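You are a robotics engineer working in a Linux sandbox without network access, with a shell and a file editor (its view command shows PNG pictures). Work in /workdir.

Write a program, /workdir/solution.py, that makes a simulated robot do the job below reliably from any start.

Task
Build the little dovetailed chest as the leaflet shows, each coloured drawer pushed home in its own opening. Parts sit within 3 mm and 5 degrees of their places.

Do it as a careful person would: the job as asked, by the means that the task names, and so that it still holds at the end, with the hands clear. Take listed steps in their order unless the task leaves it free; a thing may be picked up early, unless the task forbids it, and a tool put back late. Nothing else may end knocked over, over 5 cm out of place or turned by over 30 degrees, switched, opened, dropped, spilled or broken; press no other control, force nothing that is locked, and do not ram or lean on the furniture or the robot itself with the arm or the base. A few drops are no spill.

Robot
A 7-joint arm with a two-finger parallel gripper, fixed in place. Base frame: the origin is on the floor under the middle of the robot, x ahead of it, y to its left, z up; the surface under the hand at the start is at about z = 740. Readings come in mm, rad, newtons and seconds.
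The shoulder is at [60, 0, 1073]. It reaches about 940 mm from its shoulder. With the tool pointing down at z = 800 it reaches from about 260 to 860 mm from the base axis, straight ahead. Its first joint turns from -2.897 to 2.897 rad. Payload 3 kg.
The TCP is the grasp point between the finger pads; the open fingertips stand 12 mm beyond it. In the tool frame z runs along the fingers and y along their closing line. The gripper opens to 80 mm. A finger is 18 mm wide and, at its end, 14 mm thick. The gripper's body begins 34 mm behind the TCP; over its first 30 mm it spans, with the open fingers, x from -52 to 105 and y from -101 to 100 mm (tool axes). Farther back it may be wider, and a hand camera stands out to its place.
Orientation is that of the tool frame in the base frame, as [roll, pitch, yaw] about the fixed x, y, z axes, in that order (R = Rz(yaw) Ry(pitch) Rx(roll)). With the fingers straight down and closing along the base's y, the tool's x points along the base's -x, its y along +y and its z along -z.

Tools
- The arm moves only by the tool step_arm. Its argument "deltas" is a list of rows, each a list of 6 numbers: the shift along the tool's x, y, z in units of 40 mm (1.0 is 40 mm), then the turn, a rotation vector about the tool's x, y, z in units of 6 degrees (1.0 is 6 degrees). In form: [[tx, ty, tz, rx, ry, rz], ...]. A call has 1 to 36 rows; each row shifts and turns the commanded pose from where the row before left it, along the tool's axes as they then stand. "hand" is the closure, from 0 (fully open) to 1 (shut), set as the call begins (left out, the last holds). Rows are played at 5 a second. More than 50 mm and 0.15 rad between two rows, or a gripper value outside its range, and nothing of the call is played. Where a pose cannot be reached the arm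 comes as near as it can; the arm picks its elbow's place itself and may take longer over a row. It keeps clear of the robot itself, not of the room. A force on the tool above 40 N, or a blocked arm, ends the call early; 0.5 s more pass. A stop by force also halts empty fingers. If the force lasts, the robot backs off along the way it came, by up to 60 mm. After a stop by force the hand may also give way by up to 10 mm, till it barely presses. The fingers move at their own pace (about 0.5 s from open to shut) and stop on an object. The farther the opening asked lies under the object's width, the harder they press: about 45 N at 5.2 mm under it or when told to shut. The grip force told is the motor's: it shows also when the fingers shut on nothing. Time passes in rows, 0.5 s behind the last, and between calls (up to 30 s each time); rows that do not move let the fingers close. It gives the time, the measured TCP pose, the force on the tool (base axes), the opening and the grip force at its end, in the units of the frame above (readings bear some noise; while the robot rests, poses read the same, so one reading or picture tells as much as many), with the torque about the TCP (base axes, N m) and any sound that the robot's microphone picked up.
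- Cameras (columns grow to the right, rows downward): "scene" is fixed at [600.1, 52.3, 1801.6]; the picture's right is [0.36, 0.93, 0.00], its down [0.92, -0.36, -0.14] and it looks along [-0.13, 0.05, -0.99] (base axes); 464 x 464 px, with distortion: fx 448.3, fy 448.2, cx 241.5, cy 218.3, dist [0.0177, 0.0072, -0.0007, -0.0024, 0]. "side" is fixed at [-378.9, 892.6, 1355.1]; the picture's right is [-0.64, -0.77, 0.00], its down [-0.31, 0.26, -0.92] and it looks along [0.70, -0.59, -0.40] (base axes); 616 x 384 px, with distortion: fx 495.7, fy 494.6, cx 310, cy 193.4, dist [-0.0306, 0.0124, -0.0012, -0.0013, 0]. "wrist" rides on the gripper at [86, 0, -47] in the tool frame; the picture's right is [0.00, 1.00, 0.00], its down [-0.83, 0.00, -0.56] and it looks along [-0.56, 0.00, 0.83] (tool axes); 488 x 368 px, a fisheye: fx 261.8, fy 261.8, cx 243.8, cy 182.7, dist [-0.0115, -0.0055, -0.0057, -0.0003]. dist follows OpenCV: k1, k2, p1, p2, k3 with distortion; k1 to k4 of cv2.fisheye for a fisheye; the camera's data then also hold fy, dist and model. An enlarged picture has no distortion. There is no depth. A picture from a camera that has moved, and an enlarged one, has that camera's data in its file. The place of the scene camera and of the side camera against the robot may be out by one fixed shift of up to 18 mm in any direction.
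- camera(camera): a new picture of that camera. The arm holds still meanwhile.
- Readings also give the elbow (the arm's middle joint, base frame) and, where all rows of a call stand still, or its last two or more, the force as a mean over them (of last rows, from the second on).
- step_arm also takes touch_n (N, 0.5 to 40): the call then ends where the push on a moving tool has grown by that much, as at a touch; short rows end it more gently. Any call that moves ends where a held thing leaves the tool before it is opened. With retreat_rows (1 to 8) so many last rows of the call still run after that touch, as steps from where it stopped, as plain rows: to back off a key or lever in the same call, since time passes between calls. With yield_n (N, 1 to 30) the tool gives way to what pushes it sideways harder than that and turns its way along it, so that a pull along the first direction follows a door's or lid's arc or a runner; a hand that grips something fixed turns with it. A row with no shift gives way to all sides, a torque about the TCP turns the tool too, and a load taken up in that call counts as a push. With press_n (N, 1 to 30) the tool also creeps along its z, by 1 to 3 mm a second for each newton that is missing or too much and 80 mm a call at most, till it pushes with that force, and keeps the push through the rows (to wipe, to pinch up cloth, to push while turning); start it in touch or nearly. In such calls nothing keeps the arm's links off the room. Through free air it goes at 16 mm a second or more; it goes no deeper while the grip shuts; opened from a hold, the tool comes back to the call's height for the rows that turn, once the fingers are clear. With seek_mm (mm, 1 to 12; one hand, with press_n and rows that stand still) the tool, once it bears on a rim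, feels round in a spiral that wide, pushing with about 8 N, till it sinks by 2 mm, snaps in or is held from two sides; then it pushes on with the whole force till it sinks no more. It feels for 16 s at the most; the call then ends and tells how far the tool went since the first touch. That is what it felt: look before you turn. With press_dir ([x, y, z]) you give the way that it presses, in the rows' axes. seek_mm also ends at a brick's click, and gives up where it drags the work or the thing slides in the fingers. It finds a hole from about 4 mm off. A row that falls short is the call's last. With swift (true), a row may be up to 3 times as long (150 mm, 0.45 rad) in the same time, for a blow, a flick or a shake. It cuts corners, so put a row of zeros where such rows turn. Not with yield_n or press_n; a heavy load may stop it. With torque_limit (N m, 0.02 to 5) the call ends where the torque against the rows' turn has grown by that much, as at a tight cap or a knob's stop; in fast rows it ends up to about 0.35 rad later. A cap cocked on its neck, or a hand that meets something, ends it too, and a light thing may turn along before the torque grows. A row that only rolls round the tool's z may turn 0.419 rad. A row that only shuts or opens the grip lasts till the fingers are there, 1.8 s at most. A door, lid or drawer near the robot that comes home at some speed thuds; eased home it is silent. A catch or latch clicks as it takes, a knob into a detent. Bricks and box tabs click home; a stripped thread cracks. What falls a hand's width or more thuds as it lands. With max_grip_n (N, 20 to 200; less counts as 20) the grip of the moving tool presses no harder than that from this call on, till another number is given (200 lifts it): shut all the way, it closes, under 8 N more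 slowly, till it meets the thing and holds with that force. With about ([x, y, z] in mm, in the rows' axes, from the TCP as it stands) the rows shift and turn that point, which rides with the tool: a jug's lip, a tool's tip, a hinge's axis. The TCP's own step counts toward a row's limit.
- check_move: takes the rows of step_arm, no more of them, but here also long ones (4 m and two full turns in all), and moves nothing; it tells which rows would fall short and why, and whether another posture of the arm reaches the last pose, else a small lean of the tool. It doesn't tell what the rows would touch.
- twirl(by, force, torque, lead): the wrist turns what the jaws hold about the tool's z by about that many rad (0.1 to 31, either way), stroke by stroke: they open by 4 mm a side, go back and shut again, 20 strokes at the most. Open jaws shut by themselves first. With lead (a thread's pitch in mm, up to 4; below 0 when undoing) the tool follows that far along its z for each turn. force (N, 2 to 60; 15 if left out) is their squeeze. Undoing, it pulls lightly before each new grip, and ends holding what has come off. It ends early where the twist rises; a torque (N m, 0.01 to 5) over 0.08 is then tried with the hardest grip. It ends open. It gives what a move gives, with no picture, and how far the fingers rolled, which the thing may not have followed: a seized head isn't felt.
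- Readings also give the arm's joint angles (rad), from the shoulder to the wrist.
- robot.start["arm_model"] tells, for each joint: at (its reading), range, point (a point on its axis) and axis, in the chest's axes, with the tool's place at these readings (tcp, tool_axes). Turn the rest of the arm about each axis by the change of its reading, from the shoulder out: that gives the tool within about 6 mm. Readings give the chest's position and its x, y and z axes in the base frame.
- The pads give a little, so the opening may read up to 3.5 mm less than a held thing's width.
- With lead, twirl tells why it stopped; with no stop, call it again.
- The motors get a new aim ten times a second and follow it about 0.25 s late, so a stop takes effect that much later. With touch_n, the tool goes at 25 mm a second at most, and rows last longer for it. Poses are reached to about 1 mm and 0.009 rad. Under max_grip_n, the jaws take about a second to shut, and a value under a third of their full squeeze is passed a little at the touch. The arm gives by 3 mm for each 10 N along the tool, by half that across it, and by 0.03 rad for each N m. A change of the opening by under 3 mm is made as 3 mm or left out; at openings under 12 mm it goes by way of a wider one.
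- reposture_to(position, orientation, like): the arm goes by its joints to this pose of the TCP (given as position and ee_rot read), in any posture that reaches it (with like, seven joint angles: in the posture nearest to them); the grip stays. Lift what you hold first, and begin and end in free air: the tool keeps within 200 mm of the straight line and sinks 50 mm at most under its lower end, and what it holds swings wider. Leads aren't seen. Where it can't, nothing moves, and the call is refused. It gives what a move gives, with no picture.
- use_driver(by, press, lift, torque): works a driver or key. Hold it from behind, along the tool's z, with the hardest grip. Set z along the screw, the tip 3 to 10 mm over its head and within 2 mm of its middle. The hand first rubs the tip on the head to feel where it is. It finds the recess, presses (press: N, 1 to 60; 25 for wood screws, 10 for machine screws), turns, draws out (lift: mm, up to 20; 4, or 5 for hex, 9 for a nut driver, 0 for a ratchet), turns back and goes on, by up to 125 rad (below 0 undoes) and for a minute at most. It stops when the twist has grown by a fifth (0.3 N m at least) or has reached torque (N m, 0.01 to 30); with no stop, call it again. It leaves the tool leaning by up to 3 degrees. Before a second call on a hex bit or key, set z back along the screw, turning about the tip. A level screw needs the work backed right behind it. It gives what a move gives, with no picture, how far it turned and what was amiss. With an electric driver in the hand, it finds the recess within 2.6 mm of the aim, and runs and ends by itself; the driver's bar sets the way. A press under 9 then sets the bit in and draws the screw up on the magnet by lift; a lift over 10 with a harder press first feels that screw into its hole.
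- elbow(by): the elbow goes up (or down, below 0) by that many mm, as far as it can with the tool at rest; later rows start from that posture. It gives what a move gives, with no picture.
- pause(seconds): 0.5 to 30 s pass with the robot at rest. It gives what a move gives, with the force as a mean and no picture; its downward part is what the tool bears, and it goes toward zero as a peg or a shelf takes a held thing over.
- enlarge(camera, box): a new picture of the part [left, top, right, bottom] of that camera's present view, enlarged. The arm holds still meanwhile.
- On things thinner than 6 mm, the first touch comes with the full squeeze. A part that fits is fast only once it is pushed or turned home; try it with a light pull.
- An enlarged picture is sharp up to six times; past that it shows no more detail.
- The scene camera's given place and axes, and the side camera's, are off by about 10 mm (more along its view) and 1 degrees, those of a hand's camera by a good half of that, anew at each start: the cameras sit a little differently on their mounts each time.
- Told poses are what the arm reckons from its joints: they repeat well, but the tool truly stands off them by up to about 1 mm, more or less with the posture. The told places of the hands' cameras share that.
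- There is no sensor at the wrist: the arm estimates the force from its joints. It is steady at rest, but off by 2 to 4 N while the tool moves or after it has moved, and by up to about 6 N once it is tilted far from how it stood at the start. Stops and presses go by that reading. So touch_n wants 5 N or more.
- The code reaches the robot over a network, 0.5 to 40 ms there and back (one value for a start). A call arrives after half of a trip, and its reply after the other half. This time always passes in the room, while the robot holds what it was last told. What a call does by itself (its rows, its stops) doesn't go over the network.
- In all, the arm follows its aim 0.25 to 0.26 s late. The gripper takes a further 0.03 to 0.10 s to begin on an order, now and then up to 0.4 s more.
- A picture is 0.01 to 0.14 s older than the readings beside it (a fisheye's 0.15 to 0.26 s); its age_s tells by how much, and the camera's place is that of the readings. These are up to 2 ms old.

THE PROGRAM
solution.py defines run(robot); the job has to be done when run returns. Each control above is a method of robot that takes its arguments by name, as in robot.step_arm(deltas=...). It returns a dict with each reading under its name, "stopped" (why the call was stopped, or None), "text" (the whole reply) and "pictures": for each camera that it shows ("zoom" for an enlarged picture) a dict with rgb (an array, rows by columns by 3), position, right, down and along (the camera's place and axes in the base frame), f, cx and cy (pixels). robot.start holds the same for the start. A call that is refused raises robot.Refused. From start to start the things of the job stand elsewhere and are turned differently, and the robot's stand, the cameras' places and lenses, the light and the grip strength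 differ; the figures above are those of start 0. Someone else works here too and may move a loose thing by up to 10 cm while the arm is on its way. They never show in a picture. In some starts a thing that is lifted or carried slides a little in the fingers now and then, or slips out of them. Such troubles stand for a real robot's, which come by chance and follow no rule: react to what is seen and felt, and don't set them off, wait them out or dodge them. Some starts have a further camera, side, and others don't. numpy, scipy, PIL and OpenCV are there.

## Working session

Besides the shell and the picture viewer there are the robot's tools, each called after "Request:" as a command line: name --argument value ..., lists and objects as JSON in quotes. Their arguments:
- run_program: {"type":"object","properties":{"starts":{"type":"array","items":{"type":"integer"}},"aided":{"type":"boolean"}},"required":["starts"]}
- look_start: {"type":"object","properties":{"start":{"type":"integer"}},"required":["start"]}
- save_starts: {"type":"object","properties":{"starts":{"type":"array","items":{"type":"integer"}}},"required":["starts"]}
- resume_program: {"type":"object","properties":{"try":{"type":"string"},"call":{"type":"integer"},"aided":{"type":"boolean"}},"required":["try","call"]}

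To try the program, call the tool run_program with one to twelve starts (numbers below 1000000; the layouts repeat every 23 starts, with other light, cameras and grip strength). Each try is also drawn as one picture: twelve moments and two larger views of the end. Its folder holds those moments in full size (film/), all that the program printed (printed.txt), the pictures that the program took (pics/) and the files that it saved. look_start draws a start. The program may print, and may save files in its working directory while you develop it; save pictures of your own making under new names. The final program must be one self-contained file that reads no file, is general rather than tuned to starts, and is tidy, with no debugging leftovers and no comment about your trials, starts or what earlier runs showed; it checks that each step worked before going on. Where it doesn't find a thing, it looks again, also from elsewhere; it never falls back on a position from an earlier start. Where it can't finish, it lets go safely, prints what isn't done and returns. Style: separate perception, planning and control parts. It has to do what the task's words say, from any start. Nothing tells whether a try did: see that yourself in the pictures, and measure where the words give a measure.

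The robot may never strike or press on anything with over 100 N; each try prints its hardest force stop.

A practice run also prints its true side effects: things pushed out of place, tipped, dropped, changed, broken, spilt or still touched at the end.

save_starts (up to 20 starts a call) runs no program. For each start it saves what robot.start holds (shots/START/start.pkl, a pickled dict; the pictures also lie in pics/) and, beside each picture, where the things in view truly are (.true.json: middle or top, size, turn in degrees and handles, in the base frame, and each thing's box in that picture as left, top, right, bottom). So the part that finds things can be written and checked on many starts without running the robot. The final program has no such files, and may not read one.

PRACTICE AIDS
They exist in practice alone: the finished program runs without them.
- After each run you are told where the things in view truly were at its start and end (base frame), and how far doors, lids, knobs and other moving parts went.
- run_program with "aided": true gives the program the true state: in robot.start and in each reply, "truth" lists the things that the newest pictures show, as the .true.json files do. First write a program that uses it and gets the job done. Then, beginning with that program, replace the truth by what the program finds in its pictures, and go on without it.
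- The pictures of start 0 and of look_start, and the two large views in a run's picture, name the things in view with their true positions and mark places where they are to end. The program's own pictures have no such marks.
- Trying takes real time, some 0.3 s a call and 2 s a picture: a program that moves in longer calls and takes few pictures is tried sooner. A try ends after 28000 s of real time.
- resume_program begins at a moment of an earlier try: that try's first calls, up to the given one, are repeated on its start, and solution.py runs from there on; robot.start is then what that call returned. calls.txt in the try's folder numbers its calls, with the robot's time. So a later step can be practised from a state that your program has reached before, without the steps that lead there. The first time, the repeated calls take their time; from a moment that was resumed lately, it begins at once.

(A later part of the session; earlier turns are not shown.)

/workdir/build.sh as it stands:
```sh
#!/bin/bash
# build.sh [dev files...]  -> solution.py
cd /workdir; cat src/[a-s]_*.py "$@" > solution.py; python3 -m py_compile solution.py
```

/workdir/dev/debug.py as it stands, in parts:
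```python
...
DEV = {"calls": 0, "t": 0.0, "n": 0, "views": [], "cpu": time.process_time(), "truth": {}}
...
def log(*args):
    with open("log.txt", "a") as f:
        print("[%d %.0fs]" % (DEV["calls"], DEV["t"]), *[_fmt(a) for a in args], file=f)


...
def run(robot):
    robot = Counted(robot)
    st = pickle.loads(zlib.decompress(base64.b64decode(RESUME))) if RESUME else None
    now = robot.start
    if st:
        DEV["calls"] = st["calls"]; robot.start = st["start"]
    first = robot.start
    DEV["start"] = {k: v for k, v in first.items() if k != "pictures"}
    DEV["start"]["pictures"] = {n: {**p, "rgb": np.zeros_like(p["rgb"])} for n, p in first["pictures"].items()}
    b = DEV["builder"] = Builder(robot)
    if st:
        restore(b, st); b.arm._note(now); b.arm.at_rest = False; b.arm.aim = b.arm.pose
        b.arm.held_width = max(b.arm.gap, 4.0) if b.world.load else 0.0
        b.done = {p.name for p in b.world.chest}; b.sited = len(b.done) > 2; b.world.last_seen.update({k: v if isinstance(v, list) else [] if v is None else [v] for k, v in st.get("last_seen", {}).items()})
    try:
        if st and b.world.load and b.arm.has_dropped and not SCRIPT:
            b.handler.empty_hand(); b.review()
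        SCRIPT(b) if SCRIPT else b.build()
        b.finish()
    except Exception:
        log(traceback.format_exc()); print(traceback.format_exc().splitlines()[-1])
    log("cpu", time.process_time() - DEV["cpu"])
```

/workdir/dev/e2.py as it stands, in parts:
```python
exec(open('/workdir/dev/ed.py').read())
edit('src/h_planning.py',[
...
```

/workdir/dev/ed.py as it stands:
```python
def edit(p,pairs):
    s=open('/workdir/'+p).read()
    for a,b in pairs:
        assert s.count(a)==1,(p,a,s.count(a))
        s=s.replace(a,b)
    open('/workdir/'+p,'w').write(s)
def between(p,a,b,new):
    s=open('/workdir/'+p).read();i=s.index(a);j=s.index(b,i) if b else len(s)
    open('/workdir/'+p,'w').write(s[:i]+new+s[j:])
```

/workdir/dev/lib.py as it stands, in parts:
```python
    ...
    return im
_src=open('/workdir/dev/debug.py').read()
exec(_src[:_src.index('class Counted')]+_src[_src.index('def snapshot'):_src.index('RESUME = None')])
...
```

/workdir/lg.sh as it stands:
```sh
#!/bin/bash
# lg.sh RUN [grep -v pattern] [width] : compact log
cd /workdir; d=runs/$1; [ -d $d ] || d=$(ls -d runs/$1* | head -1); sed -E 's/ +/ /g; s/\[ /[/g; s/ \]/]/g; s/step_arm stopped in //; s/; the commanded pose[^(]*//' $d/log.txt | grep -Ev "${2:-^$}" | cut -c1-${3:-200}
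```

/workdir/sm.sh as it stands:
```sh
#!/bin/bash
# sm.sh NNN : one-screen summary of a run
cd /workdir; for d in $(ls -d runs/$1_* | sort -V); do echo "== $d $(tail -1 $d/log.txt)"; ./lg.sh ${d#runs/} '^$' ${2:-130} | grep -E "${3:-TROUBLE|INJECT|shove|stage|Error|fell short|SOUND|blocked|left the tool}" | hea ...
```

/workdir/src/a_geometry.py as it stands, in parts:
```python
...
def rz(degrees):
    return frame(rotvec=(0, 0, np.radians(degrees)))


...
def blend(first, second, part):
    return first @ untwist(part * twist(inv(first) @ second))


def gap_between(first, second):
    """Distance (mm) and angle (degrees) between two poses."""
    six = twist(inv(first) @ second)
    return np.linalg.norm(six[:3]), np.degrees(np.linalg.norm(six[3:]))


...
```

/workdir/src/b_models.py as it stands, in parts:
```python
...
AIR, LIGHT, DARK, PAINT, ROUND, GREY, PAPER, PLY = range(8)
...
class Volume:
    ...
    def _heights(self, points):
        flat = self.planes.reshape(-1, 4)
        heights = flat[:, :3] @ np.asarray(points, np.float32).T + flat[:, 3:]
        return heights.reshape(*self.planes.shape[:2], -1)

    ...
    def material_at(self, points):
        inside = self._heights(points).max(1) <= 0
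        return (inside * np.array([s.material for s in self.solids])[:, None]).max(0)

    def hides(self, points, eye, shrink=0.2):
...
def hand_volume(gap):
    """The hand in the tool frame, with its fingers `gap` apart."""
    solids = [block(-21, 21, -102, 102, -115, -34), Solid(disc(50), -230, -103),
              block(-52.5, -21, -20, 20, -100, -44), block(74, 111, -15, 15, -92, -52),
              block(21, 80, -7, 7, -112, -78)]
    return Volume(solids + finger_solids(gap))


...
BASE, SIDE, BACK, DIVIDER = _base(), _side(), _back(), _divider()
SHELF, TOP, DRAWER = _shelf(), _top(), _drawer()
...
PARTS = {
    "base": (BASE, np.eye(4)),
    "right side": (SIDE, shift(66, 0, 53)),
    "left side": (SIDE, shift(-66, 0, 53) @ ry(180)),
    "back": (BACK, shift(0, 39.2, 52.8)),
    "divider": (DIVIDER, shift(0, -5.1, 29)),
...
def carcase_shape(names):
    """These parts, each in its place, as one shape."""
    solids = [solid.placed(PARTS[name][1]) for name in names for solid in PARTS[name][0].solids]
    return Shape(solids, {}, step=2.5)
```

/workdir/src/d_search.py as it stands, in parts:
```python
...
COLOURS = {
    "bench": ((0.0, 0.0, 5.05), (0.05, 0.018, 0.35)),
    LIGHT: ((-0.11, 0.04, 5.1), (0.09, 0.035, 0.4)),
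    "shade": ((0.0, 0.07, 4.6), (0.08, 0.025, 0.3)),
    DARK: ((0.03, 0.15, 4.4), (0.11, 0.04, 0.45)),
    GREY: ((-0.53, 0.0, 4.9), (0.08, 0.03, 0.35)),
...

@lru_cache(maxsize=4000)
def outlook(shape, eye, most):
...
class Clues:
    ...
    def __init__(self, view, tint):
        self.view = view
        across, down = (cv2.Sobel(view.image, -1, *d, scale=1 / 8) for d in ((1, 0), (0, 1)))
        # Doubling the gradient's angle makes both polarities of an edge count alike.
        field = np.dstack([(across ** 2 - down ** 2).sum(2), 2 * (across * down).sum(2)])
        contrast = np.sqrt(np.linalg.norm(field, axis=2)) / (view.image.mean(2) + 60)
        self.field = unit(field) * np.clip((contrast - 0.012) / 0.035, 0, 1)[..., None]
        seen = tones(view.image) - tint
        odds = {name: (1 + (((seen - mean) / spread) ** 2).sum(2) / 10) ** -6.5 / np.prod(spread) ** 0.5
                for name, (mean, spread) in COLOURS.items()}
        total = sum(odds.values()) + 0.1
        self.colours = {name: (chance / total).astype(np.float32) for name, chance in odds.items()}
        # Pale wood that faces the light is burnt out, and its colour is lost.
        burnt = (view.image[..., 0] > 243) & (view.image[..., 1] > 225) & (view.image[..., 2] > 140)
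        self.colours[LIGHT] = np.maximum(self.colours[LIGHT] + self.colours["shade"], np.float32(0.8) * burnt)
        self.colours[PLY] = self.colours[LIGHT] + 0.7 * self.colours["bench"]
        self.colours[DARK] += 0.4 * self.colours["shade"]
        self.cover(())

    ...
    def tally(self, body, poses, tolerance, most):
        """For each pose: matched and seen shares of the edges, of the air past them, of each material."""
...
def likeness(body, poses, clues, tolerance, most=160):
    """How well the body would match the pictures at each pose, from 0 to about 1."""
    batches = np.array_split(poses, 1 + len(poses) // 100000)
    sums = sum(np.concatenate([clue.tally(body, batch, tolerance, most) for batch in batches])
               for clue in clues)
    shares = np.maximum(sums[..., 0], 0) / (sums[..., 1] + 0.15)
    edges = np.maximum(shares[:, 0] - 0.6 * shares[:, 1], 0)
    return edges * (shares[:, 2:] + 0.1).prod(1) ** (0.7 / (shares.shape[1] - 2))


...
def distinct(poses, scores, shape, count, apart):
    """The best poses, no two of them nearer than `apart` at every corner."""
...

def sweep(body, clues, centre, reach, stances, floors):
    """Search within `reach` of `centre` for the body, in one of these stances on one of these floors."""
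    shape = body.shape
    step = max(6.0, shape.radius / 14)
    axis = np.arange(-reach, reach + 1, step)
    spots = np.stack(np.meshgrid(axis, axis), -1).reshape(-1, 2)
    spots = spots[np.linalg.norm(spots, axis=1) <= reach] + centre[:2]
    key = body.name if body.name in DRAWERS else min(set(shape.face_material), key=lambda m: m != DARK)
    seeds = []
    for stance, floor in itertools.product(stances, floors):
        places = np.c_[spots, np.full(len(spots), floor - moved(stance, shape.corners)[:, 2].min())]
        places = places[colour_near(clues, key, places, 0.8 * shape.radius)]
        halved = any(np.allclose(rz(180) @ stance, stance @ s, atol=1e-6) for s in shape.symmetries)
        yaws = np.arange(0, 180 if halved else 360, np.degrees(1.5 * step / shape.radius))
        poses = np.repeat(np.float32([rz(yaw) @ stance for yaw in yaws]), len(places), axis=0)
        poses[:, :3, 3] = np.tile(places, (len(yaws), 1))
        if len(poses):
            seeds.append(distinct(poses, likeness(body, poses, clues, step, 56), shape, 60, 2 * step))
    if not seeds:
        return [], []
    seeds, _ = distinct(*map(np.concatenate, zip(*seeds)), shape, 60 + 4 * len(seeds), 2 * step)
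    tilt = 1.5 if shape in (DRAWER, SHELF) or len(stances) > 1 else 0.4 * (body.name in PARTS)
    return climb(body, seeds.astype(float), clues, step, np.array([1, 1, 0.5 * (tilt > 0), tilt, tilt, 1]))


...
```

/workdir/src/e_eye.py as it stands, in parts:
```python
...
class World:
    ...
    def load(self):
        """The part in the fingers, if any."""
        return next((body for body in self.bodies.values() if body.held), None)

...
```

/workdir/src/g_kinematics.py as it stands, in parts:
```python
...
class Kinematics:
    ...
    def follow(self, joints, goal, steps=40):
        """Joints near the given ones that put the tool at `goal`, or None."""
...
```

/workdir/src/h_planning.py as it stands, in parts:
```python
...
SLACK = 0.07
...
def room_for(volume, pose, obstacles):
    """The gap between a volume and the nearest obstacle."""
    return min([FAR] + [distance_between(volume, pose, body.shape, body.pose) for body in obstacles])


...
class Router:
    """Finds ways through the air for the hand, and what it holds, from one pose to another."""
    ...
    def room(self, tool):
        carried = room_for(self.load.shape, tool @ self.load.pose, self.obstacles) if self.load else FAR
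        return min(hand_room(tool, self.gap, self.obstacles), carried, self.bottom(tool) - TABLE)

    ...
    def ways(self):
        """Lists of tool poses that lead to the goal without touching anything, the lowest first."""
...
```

Request:
run_program --starts '[100,101,102,103,104,105,106,107,108,109,110,111]'

```text
start 100: the program ran to its end; ended at 795 s after 430 calls; force stops 0; side effects: none; picture: runs/042_start100/film.png
truly, at the start (base frame, mm): chest base middle [412.0, 536.0, 753.0], turned 118.0 degrees; chest side middle [133.0, 777.0, 803.0], turned 141.0 degrees; chest side middle [183.0, 737.0, 803.0], turned -39.0 degrees; chest back panel middle [114.0, 674.0, 791.0], turned -39.0 degrees; chest divider middle [152.0, 531.0, 772.0], turned -39.0 degrees; chest shelf middle [36.0, 614.0, 772.0], turned 90.0 degrees; chest top middle [241.0, 652.0, 768.0], turned 51.0 degrees; red brad drawer middle [656.0, 263.0, 769.0], turned -48.0 degrees; yellow brad drawer middle [428.0, 239.0, 769.0], turned 4.0 degrees; blue brad drawer middle [573.0, 178.0, 768.0], turned 6.0 degrees; green brad drawer middle [545.0, 422.0, 769.0], turned -145.0 degrees; carcase board middle [150.0, 648.0, 751.0], turned -39.0 degrees
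truly, at the end (base frame, mm): chest base middle [322.0, 447.0, 753.0], turned 133.0 degrees; chest side middle [367.0, 398.0, 806.0], turned -48.0 degrees; chest side middle [277.0, 495.0, 806.0], turned 133.0 degrees; chest back panel middle [293.0, 420.0, 806.0], turned -47.0 degrees; chest divider middle [326.0, 450.0, 782.0], turned -47.0 degrees; chest shelf middle [325.0, 449.0, 824.0], turned 133.0 degrees; chest top middle [322.0, 446.0, 863.0], turned 133.0 degrees; red brad drawer middle [352.0, 431.0, 784.0], turned 133.0 degrees; yellow brad drawer middle [309.0, 477.0, 784.0], turned 133.0 degrees; blue brad drawer middle [352.0, 431.0, 827.0], turned 133.0 degrees; green brad drawer middle [309.0, 477.0, 827.0], turned 133.0 degrees; carcase board middle [150.0, 648.0, 751.0], turned -39.0 degrees; chest leaflet middle [603.0, 666.0, 873.0], turned -36.0 degrees; drawer board middle [547.0, 306.0, 745.0], turned -49.0 degrees

start 101: the program ran to its end; ended at 778 s after 448 calls; force stops 0; side effects: none; picture: runs/042_start101/film.png
truly, at the start (base frame, mm): chest base middle [375.0, 512.0, 753.0], turned 74.0 degrees; chest side middle [222.0, 833.0, 803.0], turned 122.0 degrees; chest side middle [257.0, 778.0, 803.0], turned -58.0 degrees; chest back panel middle [171.0, 742.0, 791.0], turned -58.0 degrees; chest divider middle [161.0, 593.0, 772.0], turned -58.0 degrees; chest shelf middle [96.0, 695.0, 772.0], turned -58.0 degrees; chest top middle [330.0, 688.0, 768.0], turned 46.0 degrees; red brad drawer middle [702.0, 350.0, 769.0], turned -80.0 degrees; yellow brad drawer middle [466.0, 297.0, 769.0], turned 174.0 degrees; blue brad drawer middle [560.0, 162.0, 769.0], turned 136.0 degrees; green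 brad drawer middle [618.0, 463.0, 766.0], turned 135.0 degrees; carcase board middle [197.0, 705.0, 751.0], turned -58.0 degrees
truly, at the end (base frame, mm): chest base middle [347.0, 509.0, 753.0], turned 60.0 degrees; chest side middle [313.0, 452.0, 806.0], turned -120.0 degrees; chest side middle [380.0, 566.0, 806.0], turned 60.0 degrees; chest back panel middle [313.0, 530.0, 806.0], turned -120.0 degrees; chest divider middle [351.0, 506.0, 782.0], turned -120.0 degrees; chest shelf middle [351.0, 507.0, 824.0], turned -120.0 degrees; chest top middle [347.0, 510.0, 863.0], turned 60.0 degrees; red brad drawer middle [341.0, 476.0, 784.0], turned 60.0 degrees; yellow brad drawer middle [373.0, 531.0, 784.0], turned 60.0 degrees; blue brad drawer middle [340.0, 476.0, 827.0], turned 60.0 degrees; green brad drawer middle [373.0, 531.0, 827.0], turned 60.0 degrees; chest leaflet middle [588.0, 778.0, 873.0], turned -44.0 degrees; drawer board middle [589.0, 291.0, 745.0], turned -42.0 degrees; carcase board middle [197.0, 705.0, 751.0], turned -58.0 degrees

start 102: the program ran to its end; ended at 829 s after 494 calls; force stops 0; side effects: none; picture: runs/042_start102/film.png
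truly, at the start (base frame, mm): chest base middle [590.0, -219.0, 753.0], turned -27.0 degrees; chest side middle [866.0, 52.0, 803.0], turned 40.0 degrees; chest side middle [817.0, 11.0, 803.0], turned -140.0 degrees; chest back panel middle [769.0, 90.0, 791.0], turned -140.0 degrees; chest divider middle [620.0, 79.0, 772.0], turned -140.0 degrees; chest shelf middle [748.0, 219.0, 772.0], turned 24.0 degrees; chest top middle [746.0, -93.0, 768.0], turned 119.0 degrees; red brad drawer middle [367.0, -451.0, 769.0], turned 172.0 degrees; yellow brad drawer middle [264.0, -193.0, 766.0], turned 126.0 degrees; blue brad drawer middle [210.0, -360.0, 766.0], turned 14.0 degrees; green brad drawer middle [428.0, -330.0, 769.0], turned -135.0 degrees; drawer board middle [344.0, -320.0, 745.0], turned -135.0 degrees
truly, at the end (base frame, mm): chest base middle [561.0, -132.0, 753.0], turned 2.0 degrees; chest side middle [495.0, -135.0, 806.0], turned -178.0 degrees; chest side middle [627.0, -129.0, 806.0], turned 3.0 degrees; chest back panel middle [560.0, -92.0, 806.0], turned -178.0 degrees; chest divider middle [561.0, -137.0, 782.0], turned -178.0 degrees; chest shelf middle [561.0, -136.0, 824.0], turned 2.0 degrees; chest top middle [561.0, -132.0, 863.0], turned 2.0 degrees; red brad drawer middle [530.0, -145.0, 784.0], turned 2.0 degrees; yellow brad drawer middle [593.0, -142.0, 784.0], turned 2.0 degrees; blue brad drawer middle [529.0, -145.0, 827.0], turned 2.0 degrees; green brad drawer middle [592.0, -142.0, 827.0], turned 2.0 degrees; chest leaflet middle [796.0, -342.0, 873.0], turned -138.0 degrees; drawer board middle [344.0, -320.0, 745.0], turned -135.0 degrees; carcase board middle [736.0, 60.0, 751.0], turned -140.0 degrees

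start 103: the program ran to its end; ended at 776 s after 465 calls; force stops 0; side effects: none; picture: runs/042_start103/film.png
truly, at the start (base frame, mm): chest base middle [371.0, 499.0, 753.0], turned -119.0 degrees; chest side middle [167.0, 830.0, 803.0], turned 127.0 degrees; chest side middle [206.0, 779.0, 803.0], turned -53.0 degrees; chest back panel middle [123.0, 736.0, 791.0], turned -53.0 degrees; chest divider middle [125.0, 587.0, 772.0], turned -53.0 degrees; chest shelf middle [22.0, 721.0, 772.0], turned -100.0 degrees; chest top middle [289.0, 719.0, 768.0], turned 52.0 degrees; red brad drawer middle [609.0, 320.0, 769.0], turned -45.0 degrees; yellow brad drawer middle [429.0, 285.0, 769.0], turned -132.0 degrees; blue brad drawer middle [555.0, 209.0, 769.0], turned 146.0 degrees; green brad drawer middle [560.0, 419.0, 769.0], turned -109.0 degrees; carcase board middle [152.0, 701.0, 751.0], turned -53.0 degrees
truly, at the end (base frame, mm): chest base middle [335.0, 529.0, 753.0], turned 92.0 degrees; chest side middle [337.0, 462.0, 806.0], turned -89.0 degrees; chest side middle [333.0, 595.0, 806.0], turned 92.0 degrees; chest back panel middle [296.0, 527.0, 806.0], turned -88.0 degrees; chest divider middle [341.0, 529.0, 782.0], turned -88.0 degrees; chest shelf middle [340.0, 529.0, 824.0], turned -88.0 degrees; chest top middle [335.0, 529.0, 863.0], turned 92.0 degrees; red brad drawer middle [348.0, 498.0, 784.0], turned 92.0 degrees; yellow brad drawer middle [346.0, 560.0, 784.0], turned 92.0 degrees; blue brad drawer middle [348.0, 498.0, 827.0], turned 92.0 degrees; green brad drawer middle [346.0, 560.0, 827.0], turned 92.0 degrees; chest leaflet middle [517.0, 819.0, 873.0], turned -44.0 degrees; drawer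 board middle [525.0, 311.0, 745.0], turned -45.0 degrees; carcase board middle [152.0, 701.0, 751.0], turned -53.0 degrees

start 104: the program ran to its end; ended at 890 s after 471 calls; force stops 0; side effects: none; picture: runs/042_start104/film.png
truly, at the start (base frame, mm): chest base middle [422.0, 607.0, 753.0], turned -96.0 degrees; chest side middle [171.0, 849.0, 803.0], turned 138.0 degrees; chest side middle [219.0, 806.0, 803.0], turned -42.0 degrees; chest back panel middle [146.0, 748.0, 791.0], turned -42.0 degrees; chest divider middle [178.0, 602.0, 772.0], turned -42.0 degrees; chest shelf middle [67.0, 661.0, 772.0], turned -45.0 degrees; chest top middle [272.0, 719.0, 768.0], turned 48.0 degrees; red brad drawer middle [667.0, 374.0, 769.0], turned -10.0 degrees; yellow brad drawer middle [477.0, 308.0, 769.0], turned 163.0 degrees; blue brad drawer middle [612.0, 257.0, 769.0], turned -69.0 degrees; green brad drawer middle [569.0, 516.0, 767.0], turned 31.0 degrees
truly, at the end (base frame, mm): chest base middle [416.0, 608.0, 753.0], turned -111.0 degrees; chest side middle [441.0, 670.0, 806.0], turned 69.0 degrees; chest side middle [393.0, 547.0, 806.0], turned -111.0 degrees; chest back panel middle [453.0, 594.0, 806.0], turned 69.0 degrees; chest divider middle [412.0, 610.0, 782.0], turned 69.0 degrees; chest shelf middle [413.0, 610.0, 824.0], turned 69.0 degrees; chest top middle [417.0, 608.0, 864.0], turned -111.0 degrees; red brad drawer middle [417.0, 641.0, 784.0], turned -111.0 degrees; yellow brad drawer middle [394.0, 583.0, 784.0], turned -111.0 degrees; blue brad drawer middle [418.0, 642.0, 827.0], turned -111.0 degrees; green brad drawer middle [395.0, 584.0, 827.0], turned -111.0 degrees; carcase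 board middle [181.0, 719.0, 751.0], turned -42.0 degrees; chest leaflet middle [566.0, 830.0, 873.0], turned -44.0 degrees; drawer board middle [546.0, 355.0, 745.0], turned -33.0 degrees

start 105: the program ran to its end; ended at 926 s after 483 calls; force stops 0; side effects: none; picture: runs/042_start105/film.png
truly, at the start (base frame, mm): chest base middle [374.0, 571.0, 753.0], turned -69.0 degrees; chest side middle [108.0, 846.0, 803.0], turned 134.0 degrees; chest side middle [153.0, 800.0, 803.0], turned -46.0 degrees; chest back panel middle [76.0, 747.0, 791.0], turned -46.0 degrees; chest divider middle [97.0, 599.0, 772.0], turned -46.0 degrees; chest shelf middle [-9.0, 693.0, 772.0], turned -45.0 degrees; chest top middle [200.0, 709.0, 768.0], turned 44.0 degrees; red brad drawer middle [578.0, 307.0, 769.0], turned 68.0 degrees; yellow brad drawer middle [406.0, 345.0, 769.0], turned -80.0 degrees; blue brad drawer middle [487.0, 214.0, 769.0], turned -152.0 degrees; green brad drawer middle [522.0, 484.0, 769.0], turned 62.0 degrees; drawer board middle [520.0, 340.0, 745.0], turned -33.0 degrees
truly, at the end (base frame, mm): chest base middle [347.0, 602.0, 753.0], turned -98.0 degrees; chest side middle [357.0, 668.0, 806.0], turned 82.0 degrees; chest side middle [337.0, 536.0, 806.0], turned -98.0 degrees; chest back panel middle [386.0, 597.0, 806.0], turned 82.0 degrees; chest divider middle [342.0, 603.0, 782.0], turned 81.0 degrees; chest shelf middle [342.0, 602.0, 824.0], turned 82.0 degrees; chest top middle [347.0, 602.0, 864.0], turned -98.0 degrees; red brad drawer middle [340.0, 635.0, 784.0], turned -98.0 degrees; yellow brad drawer middle [331.0, 573.0, 784.0], turned -98.0 degrees; blue brad drawer middle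 [340.0, 634.0, 827.0], turned -98.0 degrees; green brad drawer middle [331.0, 572.0, 827.0], turned -98.0 degrees; carcase board middle [109.0, 716.0, 751.0], turned -46.0 degrees; chest leaflet middle [591.0, 684.0, 873.0], turned -38.0 degrees; drawer board middle [520.0, 340.0, 745.0], turned -33.0 degrees

start 106: the program ran to its end; ended at 934 s after 517 calls; force stops 0; side effects: none; picture: runs/042_start106/film.png
truly, at the start (base frame, mm): chest base middle [568.0, 257.0, 753.0], turned 17.0 degrees; chest side middle [588.0, 605.0, 803.0], turned 72.0 degrees; chest side middle [568.0, 544.0, 803.0], turned -108.0 degrees; chest back panel middle [485.0, 587.0, 791.0], turned -108.0 degrees; chest divider middle [364.0, 501.0, 772.0], turned -108.0 degrees; chest shelf middle [409.0, 682.0, 772.0], turned -44.0 degrees; chest top middle [509.0, 461.0, 768.0], turned -18.0 degrees; red brad drawer middle [527.0, -26.0, 769.0], turned -86.0 degrees; yellow brad drawer middle [364.0, 108.0, 769.0], turned 163.0 degrees; blue brad drawer middle [318.0, -52.0, 767.0], turned 167.0 degrees; green brad drawer middle [552.0, 93.0, 769.0], turned -74.0 degrees; drawer board middle [458.0, 21.0, 745.0], turned -86.0 degrees
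truly, at the end (base frame, mm): chest base middle [569.0, 255.0, 753.0], turned -116.0 degrees; chest side middle [598.0, 314.0, 806.0], turned 64.0 degrees; chest side middle [540.0, 196.0, 806.0], turned -116.0 degrees; chest back panel middle [604.0, 238.0, 806.0], turned 64.0 degrees; chest divider middle [564.0, 257.0, 782.0], turned 64.0 degrees; chest shelf middle [565.0, 257.0, 824.0], turned 64.0 degrees; chest top middle [569.0, 255.0, 863.0], turned 64.0 degrees; red brad drawer middle [573.0, 288.0, 784.0], turned -116.0 degrees; yellow brad drawer middle [545.0, 232.0, 784.0], turned -116.0 degrees; blue brad drawer middle [573.0, 289.0, 827.0], turned -116.0 degrees; green brad drawer middle [545.0, 233.0, 827.0], turned -116.0 degrees; chest leaflet middle [804.0, 323.0, 873.0], turned -87.0 degrees; drawer board middle [458.0, 21.0, 745.0], turned -86.0 degrees; carcase board middle [473.0, 544.0, 751.0], turned -108.0 degrees

start 107: the program ran to its end; ended at 838 s after 498 calls; force stops 0; side effects: none; picture: runs/042_start107/film.png
truly, at the start (base frame, mm): chest base middle [485.0, 222.0, 753.0], turned -170.0 degrees; chest side middle [546.0, 580.0, 803.0], turned 103.0 degrees; chest side middle [561.0, 518.0, 803.0], turned -77.0 degrees; chest back panel middle [468.0, 512.0, 791.0], turned -77.0 degrees; chest divider middle [408.0, 375.0, 772.0], turned -77.0 degrees; chest shelf middle [382.0, 492.0, 772.0], turned -77.0 degrees; chest top middle [553.0, 415.0, 768.0], turned 13.0 degrees; red brad drawer middle [571.0, -181.0, 769.0], turned 163.0 degrees; yellow brad drawer middle [438.0, 22.0, 769.0], turned 3.0 degrees; blue brad drawer middle [383.0, -123.0, 769.0], turned -162.0 degrees; green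 brad drawer middle [601.0, -51.0, 769.0], turned 151.0 degrees; carcase board middle [480.0, 468.0, 751.0], turned -77.0 degrees
truly, at the end (base frame, mm): chest base middle [480.0, 190.0, 753.0], turned 116.0 degrees; chest side middle [509.0, 131.0, 806.0], turned -64.0 degrees; chest side middle [452.0, 250.0, 806.0], turned 116.0 degrees; chest back panel middle [444.0, 174.0, 806.0], turned -64.0 degrees; chest divider middle [485.0, 192.0, 782.0], turned -65.0 degrees; chest shelf middle [484.0, 193.0, 824.0], turned -65.0 degrees; chest top middle [480.0, 190.0, 863.0], turned 115.0 degrees; red brad drawer middle [504.0, 167.0, 784.0], turned 115.0 degrees; yellow brad drawer middle [477.0, 224.0, 784.0], turned 115.0 degrees; blue brad drawer middle [504.0, 168.0, 827.0], turned 115.0 degrees; green brad drawer middle [477.0, 224.0, 827.0], turned 116.0 degrees; chest leaflet middle [808.0, 210.0, 873.0], turned -98.0 degrees; carcase board middle [479.0, 468.0, 751.0], turned -77.0 degrees; drawer board middle [461.0, -88.0, 745.0], turned -106.0 degrees

start 108: the program did not end by itself; ended at 16 s after 11 calls; force stops 0; side effects: none; picture: runs/042_start108/film.png
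truly, at the start (base frame, mm): chest base middle [710.0, 96.0, 753.0], turned 51.0 degrees; chest side middle [710.0, 491.0, 803.0], turned 90.0 degrees; chest side middle [710.0, 427.0, 803.0], turned -90.0 degrees; chest back panel middle [618.0, 442.0, 791.0], turned -90.0 degrees; chest divider middle [530.0, 322.0, 772.0], turned -90.0 degrees; chest shelf middle [517.0, 535.0, 771.0], turned 37.0 degrees; chest top middle [743.0, 299.0, 768.0], turned 56.0 degrees; red brad drawer middle [722.0, -230.0, 769.0], turned 15.0 degrees; yellow brad drawer middle [472.0, -12.0, 765.0], turned -130.0 degrees; blue brad drawer middle [493.0, -237.0, 769.0], turned 119.0 degrees; green brad drawer middle [618.0, -173.0, 769.0], turned -139.0 degrees; carcase board middle [620.0, 397.0, 751.0], turned -90.0 degrees
truly, at the end (base frame, mm): chest base middle [710.0, 96.0, 753.0], turned 51.0 degrees; chest side middle [710.0, 491.0, 803.0], turned 90.0 degrees; chest side middle [710.0, 427.0, 803.0], turned -90.0 degrees; chest back panel middle [618.0, 442.0, 791.0], turned -90.0 degrees; chest divider middle [530.0, 322.0, 772.0], turned -90.0 degrees; chest shelf middle [517.0, 535.0, 771.0], turned 37.0 degrees; chest top middle [743.0, 299.0, 768.0], turned 56.0 degrees; red brad drawer middle [722.0, -230.0, 769.0], turned 15.0 degrees; yellow brad drawer middle [472.0, -12.0, 765.0], turned -130.0 degrees; blue brad drawer middle [493.0, -237.0, 769.0], turned 119.0 degrees; green brad drawer middle [618.0, -173.0, 769.0], turned -139.0 degrees; drawer board middle [620.0, -133.0, 745.0], turned -90.0 degrees

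start 109: the program did not end by itself; ended at 16 s after 11 calls; force stops 0; side effects: none; picture: runs/042_start109/film.png
truly, at the start (base frame, mm): chest base middle [565.0, 307.0, 753.0], turned 53.0 degrees; chest side middle [555.0, 644.0, 803.0], turned 88.0 degrees; chest side middle [553.0, 580.0, 803.0], turned -92.0 degrees; chest back panel middle [461.0, 598.0, 791.0], turned -92.0 degrees; chest divider middle [370.0, 481.0, 772.0], turned -92.0 degrees; chest shelf middle [365.0, 645.0, 772.0], turned -20.0 degrees; chest top middle [520.0, 483.0, 768.0], turned -2.0 degrees; red brad drawer middle [558.0, 9.0, 769.0], turned -159.0 degrees; yellow brad drawer middle [447.0, 38.0, 769.0], turned -161.0 degrees; blue brad drawer middle [406.0, -86.0, 769.0], turned 113.0 degrees; green brad drawer middle [576.0, 140.0, 766.0], turned -106.0 degrees; carcase board middle [462.0, 553.0, 751.0], turned -92.0 degrees
truly, at the end (base frame, mm): chest base middle [565.0, 307.0, 753.0], turned 53.0 degrees; chest side middle [555.0, 644.0, 803.0], turned 88.0 degrees; chest side middle [553.0, 580.0, 803.0], turned -92.0 degrees; chest back panel middle [461.0, 598.0, 791.0], turned -92.0 degrees; chest divider middle [370.0, 481.0, 772.0], turned -92.0 degrees; chest shelf middle [365.0, 645.0, 772.0], turned -20.0 degrees; chest top middle [520.0, 483.0, 768.0], turned -2.0 degrees; red brad drawer middle [558.0, 9.0, 769.0], turned -159.0 degrees; yellow brad drawer middle [447.0, 38.0, 769.0], turned -161.0 degrees; blue brad drawer middle [406.0, -86.0, 769.0], turned 113.0 degrees; green brad drawer middle [576.0, 140.0, 766.0], turned -106.0 degrees; drawer board middle [453.0, 16.0, 745.0], turned -88.0 degrees

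start 110: the program ran to its end; ended at 755 s after 453 calls; force stops 0; side effects: none; picture: runs/042_start110/film.png
truly, at the start (base frame, mm): chest base middle [428.0, 504.0, 753.0], turned -9.0 degrees; chest side middle [202.0, 789.0, 803.0], turned 119.0 degrees; chest side middle [234.0, 733.0, 803.0], turned -61.0 degrees; chest back panel middle [146.0, 701.0, 791.0], turned -61.0 degrees; chest divider middle [128.0, 553.0, 772.0], turned -61.0 degrees; chest shelf middle [40.0, 699.0, 772.0], turned 84.0 degrees; chest top middle [284.0, 644.0, 768.0], turned 25.0 degrees; red brad drawer middle [616.0, 284.0, 769.0], turned -45.0 degrees; yellow brad drawer middle [397.0, 261.0, 769.0], turned -28.0 degrees; blue brad drawer middle [536.0, 108.0, 767.0], turned -146.0 degrees; green brad drawer middle [504.0, 314.0, 769.0], turned 69.0 degrees; carcase board middle [170.0, 663.0, 751.0], turned -61.0 degrees
truly, at the end (base frame, mm): chest base middle [438.0, 531.0, 753.0], turned 49.0 degrees; chest side middle [395.0, 480.0, 806.0], turned -131.0 degrees; chest side middle [482.0, 581.0, 806.0], turned 50.0 degrees; chest back panel middle [409.0, 557.0, 806.0], turned -131.0 degrees; chest divider middle [442.0, 527.0, 782.0], turned -131.0 degrees; chest shelf middle [441.0, 527.0, 824.0], turned 49.0 degrees; chest top middle [438.0, 531.0, 864.0], turned 49.0 degrees; red brad drawer middle [426.0, 499.0, 784.0], turned 49.0 degrees; yellow brad drawer middle [468.0, 548.0, 784.0], turned 49.0 degrees; blue brad drawer middle [426.0, 499.0, 827.0], turned 49.0 degrees; green brad drawer middle [467.0, 547.0, 827.0], turned 49.0 degrees; chest leaflet middle [588.0, 728.0, 873.0], turned -44.0 degrees; drawer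 board middle [532.0, 274.0, 745.0], turned -45.0 degrees; carcase board middle [170.0, 663.0, 751.0], turned -61.0 degrees

start 111: the program ran to its end; ended at 804 s after 486 calls; force stops 0; side effects: none; picture: runs/042_start111/film.png
truly, at the start (base frame, mm): chest base middle [576.0, 62.0, 753.0], turned 174.0 degrees; chest side middle [544.0, 453.0, 803.0], turned 99.0 degrees; chest side middle [554.0, 390.0, 803.0], turned -81.0 degrees; chest back panel middle [461.0, 391.0, 791.0], turned -81.0 degrees; chest divider middle [392.0, 259.0, 772.0], turned -81.0 degrees; chest shelf middle [346.0, 469.0, 770.0], turned 8.0 degrees; chest top middle [588.0, 262.0, 768.0], turned -67.0 degrees; red brad drawer middle [603.0, -290.0, 769.0], turned -179.0 degrees; yellow brad drawer middle [329.0, -258.0, 768.0], turned 122.0 degrees; blue brad drawer middle [490.0, -244.0, 769.0], turned -63.0 degrees; green brad drawer middle [544.0, -145.0, 769.0], turned -93.0 degrees; drawer board middle [475.0, -193.0, 745.0], turned -93.0 degrees; carcase board middle [469.0, 347.0, 751.0], turned -81.0 degrees; chest leaflet middle [832.0, 82.0, 873.0], turned -86.0 degrees
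truly, at the end (base frame, mm): chest base middle [543.0, 64.0, 753.0], turned 39.0 degrees; chest side middle [491.0, 23.0, 806.0], turned -141.0 degrees; chest side middle [594.0, 106.0, 806.0], turned 39.0 degrees; chest back panel middle [518.0, 95.0, 806.0], turned -141.0 degrees; chest divider middle [546.0, 60.0, 782.0], turned -141.0 degrees; chest shelf middle [545.0, 60.0, 824.0], turned 39.0 degrees; chest top middle [542.0, 64.0, 863.0], turned -141.0 degrees; red brad drawer middle [526.0, 36.0, 784.0], turned 39.0 degrees; yellow brad drawer middle [574.0, 75.0, 784.0], turned 39.0 degrees; blue brad drawer middle [525.0, 35.0, 827.0], turned 39.0 degrees; green brad drawer middle [574.0, 75.0, 827.0], turned 39.0 degrees; chest leaflet middle [832.0, 82.0, 873.0], turned -86.0 degrees; drawer board middle [475.0, -193.0, 745.0], turned -93.0 degrees; carcase board middle [469.0, 347.0, 751.0], turned -81.0 degrees
```

```bash
cd /workdir; for s in 108 109; do ls -la --time-style=full-iso runs/042_start$s | cut -c24-; cat runs/042_start$s/printed.txt | tail -5; cat runs/042_start$s/log.txt | cut -c1-200; tail -2 runs/042_start$s/calls.txt | cut -c1-200; done; head -4 runs/042_start107/log.txt | cut -c1-200; free -m; nproc; cat /sys/fs/cgroup/memory.max /sys/fs/cgroup/memory.events 2>/dev/null
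```

```text
ent   4096 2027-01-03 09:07:08.313192996 +0000 .
ent   4096 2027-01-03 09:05:09.801333277 +0000 ..
ent    190 1970-01-01 00:00:00.000000000 +0000 calls.txt
ent   4096 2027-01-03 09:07:08.117193005 +0000 film
ent 996065 1970-01-01 00:00:00.000000000 +0000 film.png
ent     64 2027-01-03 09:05:41.701196886 +0000 log.txt
ent   4096 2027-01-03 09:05:13.101823540 +0000 pics
ent      0 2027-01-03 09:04:53.797224956 +0000 printed.txt
ent 146790 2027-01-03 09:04:53.456011274 +0000 solution.py
ent 352098 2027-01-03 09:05:03.168842879 +0000 v003.pkl
ent 359499 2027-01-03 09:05:05.629716280 +0000 v005.pkl
ent 353979 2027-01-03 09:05:08.081198396 +0000 v007.pkl
ent 359924 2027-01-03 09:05:10.603523174 +0000 v009.pkl
ent 357508 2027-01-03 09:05:13.281198162 +0000 v011.pkl
[11 16s] find leaflet [0.61 0.6  0.55] [[961.73  96.48 872.5 ]]
10 16.0 s step_arm
11 16.0 s enlarge

ent   4096 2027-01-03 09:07:36.469191732 +0000 .
ent   4096 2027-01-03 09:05:09.801333277 +0000 ..
ent    190 1970-01-01 00:00:00.000000000 +0000 calls.txt
ent   4096 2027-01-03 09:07:36.221191743 +0000 film
ent 983710 1970-01-01 00:00:00.000000000 +0000 film.png
ent     64 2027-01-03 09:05:03.025198623 +0000 log.txt
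ent   4096 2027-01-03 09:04:51.222887397 +0000 pics
ent      0 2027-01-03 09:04:36.902874200 +0000 printed.txt
ent 146790 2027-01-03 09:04:36.580111497 +0000 solution.py
ent 332890 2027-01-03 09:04:42.234596423 +0000 v003.pkl
ent 364352 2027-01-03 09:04:44.537975315 +0000 v005.pkl
ent 368692 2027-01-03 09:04:46.614751246 +0000 v007.pkl
ent 378831 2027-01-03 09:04:49.021903896 +0000 v009.pkl
ent 328354 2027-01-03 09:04:51.251282612 +0000 v011.pkl
[11 16s] find leaflet [0.53 0.4  0.35] [[797.63 320.41 872.5 ]]
10 15.9 s step_arm
11 15.9 s enlarge
[11 16s] find leaflet [0.56 0.43 0.42] [[819.99 203.68 872.5 ]]
[11 16s] find base [0.49 0.48 0.43] [[495.59 214.78 741.37]]
[21 65s] calib view 0.85 [483.17 210.42 743.52]
[21 65s] calib view 0.88 [489.14 214.31 739.25]
               total        used        free      shared  buff/cache   available
Mem:            3984         386        2833          13        1008        3598
Swap:              0           0           0
2
```

```bash
cd /workdir && ./sm.sh 042 110 'TROUBLE|shove|stage|Error|fell short|blocked' 8
```

```text
== runs/042_start100 [430 795s] cpu 317.40
== runs/042_start101 [448 778s] cpu 309.64
[301 532s] stage yellow 56 [0. -23. 11.] 18.11 [462.89 422.46 758. 0. 0. 59.59]
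== runs/042_start102 [494 829s] cpu 316.57
[340 577s] stage yellow 56 [0. 0. 8.] 17.00 [566.83 -302.38 758. 0. 0. -27.88]
== runs/042_start103 [465 776s] cpu 317.12
[313 539s] stage yellow 56 [0. 0. 8.] 0.15 [504.89 532.93 758. 0. 0. 61.31]
== runs/042_start104 [471 890s] cpu 345.03
[314 594s] stage yellow 56 [0. -23. 11.] 11.69 [227.09 701.2 769. 0. 0. -21.43]
== runs/042_start105 [483 926s] cpu 392.02
[198 395s] TROUBLE the shelf does not look as it did
[215 433s] TROUBLE the shelf is not where it was
== runs/042_start106 [517 934s] cpu 355.63
[296 564s] stage yellow 56 [0. -23. 11.] 18.04 [416.67 334.58 758. 0. 0. -87.48]
[320 608s] fell short True (52.53 30.12) [0.36 0.38 0.33 2.45 -1.36 0.3 1.92]
[322 616s] fell short True (350.52 118.15) [0.76 -0.19 0.02 2.1 0.01 1.22 -0.79]
[324 621s] fell short True (350.48 118.02) [0.76 -0.19 0.02 2.1 0.01 1.22 -0.79]
[326 626s] TROUBLE the arm finds no way
[390 744s] stage blue 4 [-26. 9. 11.] 36.38 [416.55 331.08 758. 0. 0. -86.43]
[391 748s] fell short True (40.83 165.27) [0.76 -1.39 -1.72 2.7 -1.09 1.33 -1.61]
== runs/042_start107 [498 838s] cpu 297.06
[286 495s] stage red 56 [0. 0. 8.] 0.35 [605.01 264.06 758. 0. 0. 115.51]
[392 660s] stage blue 56 [0. -22. -6.] 0.06 [634.58 262.4 758. 175.71 39.07 0.]
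== runs/042_start108 [11 16s] find leaflet [0.61 0.6  0.55] [[961.73  96.48 872.5 ]]
== runs/042_start109 [11 16s] find leaflet [0.53 0.4  0.35] [[797.63 320.41 872.5 ]]
== runs/042_start110 [453 755s] cpu 313.70
[297 514s] stage yellow 56 [0. 0. 8.] 0.36 [627.37 301.02 769. 0. 0. 49.57]
== runs/042_start111 [486 804s] cpu 315.34
[326 566s] stage yellow 56 [0. -23. 11.] 7.09 [649.85 -68.2 758. 0. 0. 38.78]
```

```bash
cd /workdir && cat > dev/e3.py <<'E'
exec(open('/workdir/dev/ed.py').read())
edit('src/d_search.py',[
('''    batches = np.array_split(poses, 1 + len(poses) // 100000)
    sums = sum(np.concatenate([clue.tally(body, batch, tolerance, most) for batch in batches])
               for clue in clues)
''','''    sums = sum(clue.tally(body, poses, tolerance, most) for clue in clues)
'''),
('''def sweep(body,''','''def best_on_grid(body, clues, stance, places, step):
    """The poses, at these places and turned any way, that match the clues best; and their likeness."""
    shape, found = body.shape, []
    halved = any(np.allclose(rz(180) @ stance, stance @ turn, atol=1e-6) for turn in shape.symmetries)
    yaws = np.arange(0, 180 if halved else 360, np.degrees(1.5 * step / shape.radius))
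    for batch in np.array_split(yaws, min(len(yaws), 1 + len(yaws) * len(places) // 40000)):
        poses = np.repeat(np.float32([rz(yaw) @ stance for yaw in batch]), len(places), axis=0)
        poses[:, :3, 3] = np.tile(places, (len(batch), 1))
        scores = likeness(body, poses, clues, step, 56)
        best = np.argsort(-scores)[:2400]
        found.append((poses[best], scores[best]))
    return distinct(*map(np.concatenate, zip(*found)), shape, 60, 2 * step)


def sweep(body,'''),
('''        halved = any(np.allclose(rz(180) @ stance, stance @ s, atol=1e-6) for s in shape.symmetries)
        yaws = np.arange(0, 180 if halved else 360, np.degrees(1.5 * step / shape.radius))
        poses = np.repeat(np.float32([rz(yaw) @ stance for yaw in yaws]), len(places), axis=0)
        poses[:, :3, 3] = np.tile(places, (len(yaws), 1))
        if len(poses):
            seeds.append(distinct(poses, likeness(body, poses, clues, step, 56), shape, 60, 2 * step))
''','''        if len(places):
            seeds.append(best_on_grid(body, clues, stance, places, step))
'''),
('@lru_cache(maxsize=4000)','@lru_cache(maxsize=1500)'),
('''        odds = {name: (1 + (((seen - mean) / spread) ** 2).sum(2) / 10) ** -6.5 / np.prod(spread) ** 0.5
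                for name, (mean, spread) in COLOURS.items()}
''','''        odds = {name: (1 + (((seen - mean) / spread) ** 2).sum(2) / 10) ** -6.5 / np.prod(spread) ** 0.5
                for name, (mean, spread) in zip(COLOURS, np.float32(list(COLOURS.values())))}
'''),
('''(chance / total).astype(np.float32) for name''','''(chance / total).astype(np.float16) for name'''),
('np.float32(0.8) * burnt','np.float16(0.8) * burnt'),
])
E
python3 dev/e3.py; sed -i "s/^rss('views')/rss('views'+str(vs[0].image.shape))/" dev/t51.py; python3 dev/t51.py
```

```text
imports 77 MB peak 77 now 0.7 s
models 195 MB peak 129 now 1.8 s
views(488, 488, 3) 195 MB peak 131 now 1.9 s
leaflet[961.  97. 872.]0.608 195 MB peak 191 now 7.4 s
base[709. 100. 751.]0.68 237 MB peak 237 now 29.2 s
top[740. 303. 768.]0.64 254 MB peak 254 now 39.1 s
red[ 723. -225.  769.]0.713 259 MB peak 259 now 45.3 s
right side[705. 429. 804.]0.434 259 MB peak 260 now 59.7 s
back[614. 444. 789.]0.748 259 MB peak 260 now 72.4 s
divider[526. 324. 771.]0.773 260 MB peak 260 now 80.2 s
carcase board[ 605. -149.  746.]0.299 260 MB peak 260 now 85.0 s
side all[708. 496. 801.]0.383 260 MB peak 260 now 117.4 s
```

```bash
cd /workdir && awk -F'[[ ]' '$2>=294 && $2<=335 || $2>=378 && $2<=400' runs/042_start106/log.txt | grep -v -E "paint|gone" | tr -s ' ' | cut -c1-150; echo; awk -F'[[ ]' '$2>=190 && $2<=235' runs/042_start105/log.txt | grep -v -E "paint|gone" | tr -s ' ' | cut -c1-150
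```

```text
[294 556s] watch 0.76 0 [ 567.48 256.13 753.19 -117.48] 
[294 556s] inspect red [ 0.34 0.37 0.04 -0.26 -0.03 -0.17]
[294 556s] checkpoint 8
[296 564s] locate yellow (0.83) [363.64 107.49 768.44 -0.44 0.12 162.97]
[296 564s] stage yellow 56 [ 0. -23. 11.] 18.04 [416.67 334.58 758. 0. 0. -87.48]
[299 574s] hover yellow 0.70 (0.23 0.15)
[302 577s] grip yellow 56.00 [ 0.5 -3.6 -0.3]
[305 584s] set down [-0.5 -0.15 0.05 0.11 -0.16 -0.09]
[308 589s] landed [-0.7 -2. 2.9] [-0.18 0.19 -0.09 -0.09 -0.05 -0.09]
[313 595s] locate yellow (0.75) [416.47 334.83 757.22 0.21 0.04 -87.59]
[313 595s] grasp yellow 0.00 [ 0. -23. 11.] 18.00
[316 603s] hover yellow 0.81 (0.80 0.08)
[319 607s] grip yellow 56.00 [-0.6 -1.5 1.4]
[320 608s] fell short True (52.53 30.12) [ 0.36 0.38 0.33 2.45 -1.36 0.3 1.92]
[322 616s] fell short True (350.52 118.15) [ 0.76 -0.19 0.02 2.1 0.01 1.22 -0.79]
[324 621s] fell short True (350.48 118.02) [ 0.76 -0.19 0.02 2.1 0.01 1.22 -0.79]
[326 626s] TROUBLE the arm finds no way
[326 626s] checkpoint 8
[330 635s] set down [-0.2 -0.19 -0.59 -0.16 0.56 0.42]
[333 639s] landed [-1.8 -1.5 6.4] [-0.17 0.44 -0.4 -0.25 -0.02 0.27]
[379 715s] pushed [-4.7 -0.5 0.2] [ 1.02 0.02 0.48 0.11 -0.04 -0.16]
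[386 727s] watch 0.74 0 [ 568.78 255.41 753.45 -116.43] 
[386 727s] inspect yellow [-0.69 -0.56 0.03 -0.31 0.08 -0.33]
[386 727s] checkpoint 9
[388 736s] locate blue (0.75) [317.98 -51.97 765.52 -19.2 -4.28 166.76]
[390 744s] locate blue (0.77 0.79) [318.32 -51.57 766.66 -20.86 -3.56 166.63]
[390 744s] stage blue 4 [-26. 9. 11.] 36.38 [416.55 331.08 758. 0. 0. -86.43]
[391 748s] fell short True (40.83 165.27) [ 0.76 -1.39 -1.72 2.7 -1.09 1.33 -1.61]
[395 760s] hover blue 0.77 (0.23 0.05)
[398 764s] grip blue 4.00 [-0.3 -1.4 -0.4]

[193 382s] check chest 0.82 [345.44 601.66 752.89 -0.04 -0.09 -98.39]
[195 386s] locate shelf (0.85) [ -8.27 693.34 771.89 -0.22 -0.17 134.61]
[195 386s] grasp shelf 0.00 [0. 0. 8.] 0.00
[198 395s] hover shelf 0.12 (0.23 0.01)
[198 395s] TROUBLE the shelf does not look as it did
[198 395s] checkpoint 5
[207 416s] check chest 0.84 [345.3 601.7 752.89 -0.06 -0.12 -98.25]
[211 423s] check chest 0.84 [345.43 601.56 752.94 -0.04 -0.12 -98.31]
[213 427s] locate shelf (0.37) [-10.91 681.45 770.3 3.89 3.13 134.2 ]
[215 433s] locate shelf (0.31 0.35) [ -8.75 682.7 762.04 5.4 6.53 133.59]
[215 433s] TROUBLE the shelf is not where it was
[215 433s] checkpoint 5
[224 450s] check chest 0.84 [345.39 601.68 752.83 -0.05 -0.14 -98.31]
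[230 464s] candidates shelf ((0.83 0.78) (0.53 0.49) (0.83 0.81) (0.00 0.00))
[232 497s] locate shelf (0.88) [ 56.37 670.13 772.02 0.07 0.08 134.83]
```

```bash
cd /workdir && cat > dev/e4.py <<'E'
exec(open('/workdir/dev/ed.py').read())
edit('src/b_models.py',[
('''        inside = self._heights(points).max(1) <= 0
        return (inside * np.array([s.material for s in self.solids])[:, None]).max(0)
''','''        materials = np.full(len(points), AIR, np.int8)
        for solid in sorted(self.solids, key=lambda solid: solid.material):
            inside = np.arange(len(points))
            for plane in solid.planes:
                inside = inside[points[inside] @ plane[:3] + plane[3] <= 0]
            materials[inside] = solid.material
        return materials
''')])
E
python3 - <<'E'
exec(open('/workdir/dev/lib.py').read())
pickle.dump([(s.edge_points,s.edge_weight,s.edge_fillet,s.edge_outward) for s in (BASE,SIDE,BACK,DIVIDER,SHELF,TOP,DRAWER,carcase_shape(tuple(sorted(list(PARTS)[:7]))))],open('/tmp/shapes.pkl','wb'))
E
python3 dev/e4.py
cat >> dev/t52.py <<'E'
for old,s in zip(pickle.load(open('/tmp/shapes.pkl','rb')),(BASE,SIDE,BACK,DIVIDER,SHELF,TOP,DRAWER,carcase_shape(tuple(sorted(list(PARTS)[:7]))))):
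    print(all(a.shape==b.shape and np.allclose(a,b) for a,b in zip(old,(s.edge_points,s.edge_weight,s.edge_fillet,s.edge_outward))),end=' ')
def is_clear(self, way, clearance):
    ends = np.array([self.start[:2, 3], self.goal[:2, 3]])
    joints, margin = self.joints, min(0.0, self.arm.margin(self.joints)) - SLACK
    for before, after in zip([self.start] + way, way):
        count = 2 + int(gap_between(before, after)[0] / 45)
        for pose in (blend(before, after, (k + 1) / count) for k in range(count)):
            need = min(clearance, (self.room_at_ends + 0.25 * np.linalg.norm(ends - pose[:2, 3], axis=1)).min())
            joints = self.arm.follow(joints, pose)
            if joints is None or self.arm.margin(joints) < margin or self.room(pose) < need:
                if clearance==9: print(pose[:3,3],joints is not None and round(self.arm.margin(joints),2),round(self.room(pose),1),need,[(o.name,round(room_for(hand_volume(56),pose,[o]),1)) for o in self.obstacles if room_for(hand_volume(56),pose,[o])<10])
                return False
    return True
Router.is_clear=is_clear
list(R.ways())
E
python3 dev/t52.py | sed 's/np.float..//g' | cut -c1-160 | grep -v '^\[ 1.01'
```

```text
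models 98 MB peak 88 now 1.6 s
carcase 125 MB peak 98 now 3.4 s
[427.4  293.46 795.08  38.56 157.69  -6.09]
[6. 6.] 0
[6. 6.] 0
((0.11902694675398778), (0.03588920279288514)) [ 1.01  0.37 -0.33  2.49 -0.76  0.25  1.92] [ 1.01  0.37 -0.33  2.49 -0.76  0.25  1.92]
True True True True True True True True [417.04 299.65 788.59] -0.1 18.1 9 []
[427.4  293.46 823.19] -0.09 24.5 6.000000016526051 []
[427.4  293.46 826.83] -0.09 24.5 6.000000023340213 []
[427.4  293.46 830.8 ] -0.08 24.5 6.000000031502997 []
[427.4  293.46 833.9 ] -0.07 24.5 6.000000039943683 []
[388.53 340.5  781.25] 0.18 7.1 7.9519300009667155 []
[427.4  293.46 823.19] -0.08 24.5 6.000000016526051 []
[427.4  293.46 826.83] -0.08 24.5 6.000000023340213 []
[427.4  293.46 830.8 ] -0.08 24.5 6.000000031502997 []
[427.4  293.46 795.08] -0.21 16.6 6.0000000456499185 []
```

```bash
cd /workdir && python3 - <<'E'
exec(open('/workdir/dev/ed.py').read())
edit('dev/debug.py',[('''log("cpu", time.process_time() - DEV["cpu"])''','''log("cpu", time.process_time() - DEV["cpu"], "MB", __import__("resource").getrusage(0).ru_maxrss // 1024)''')])
E
./build.sh dev/debug.py
```

```text
(no output)
```

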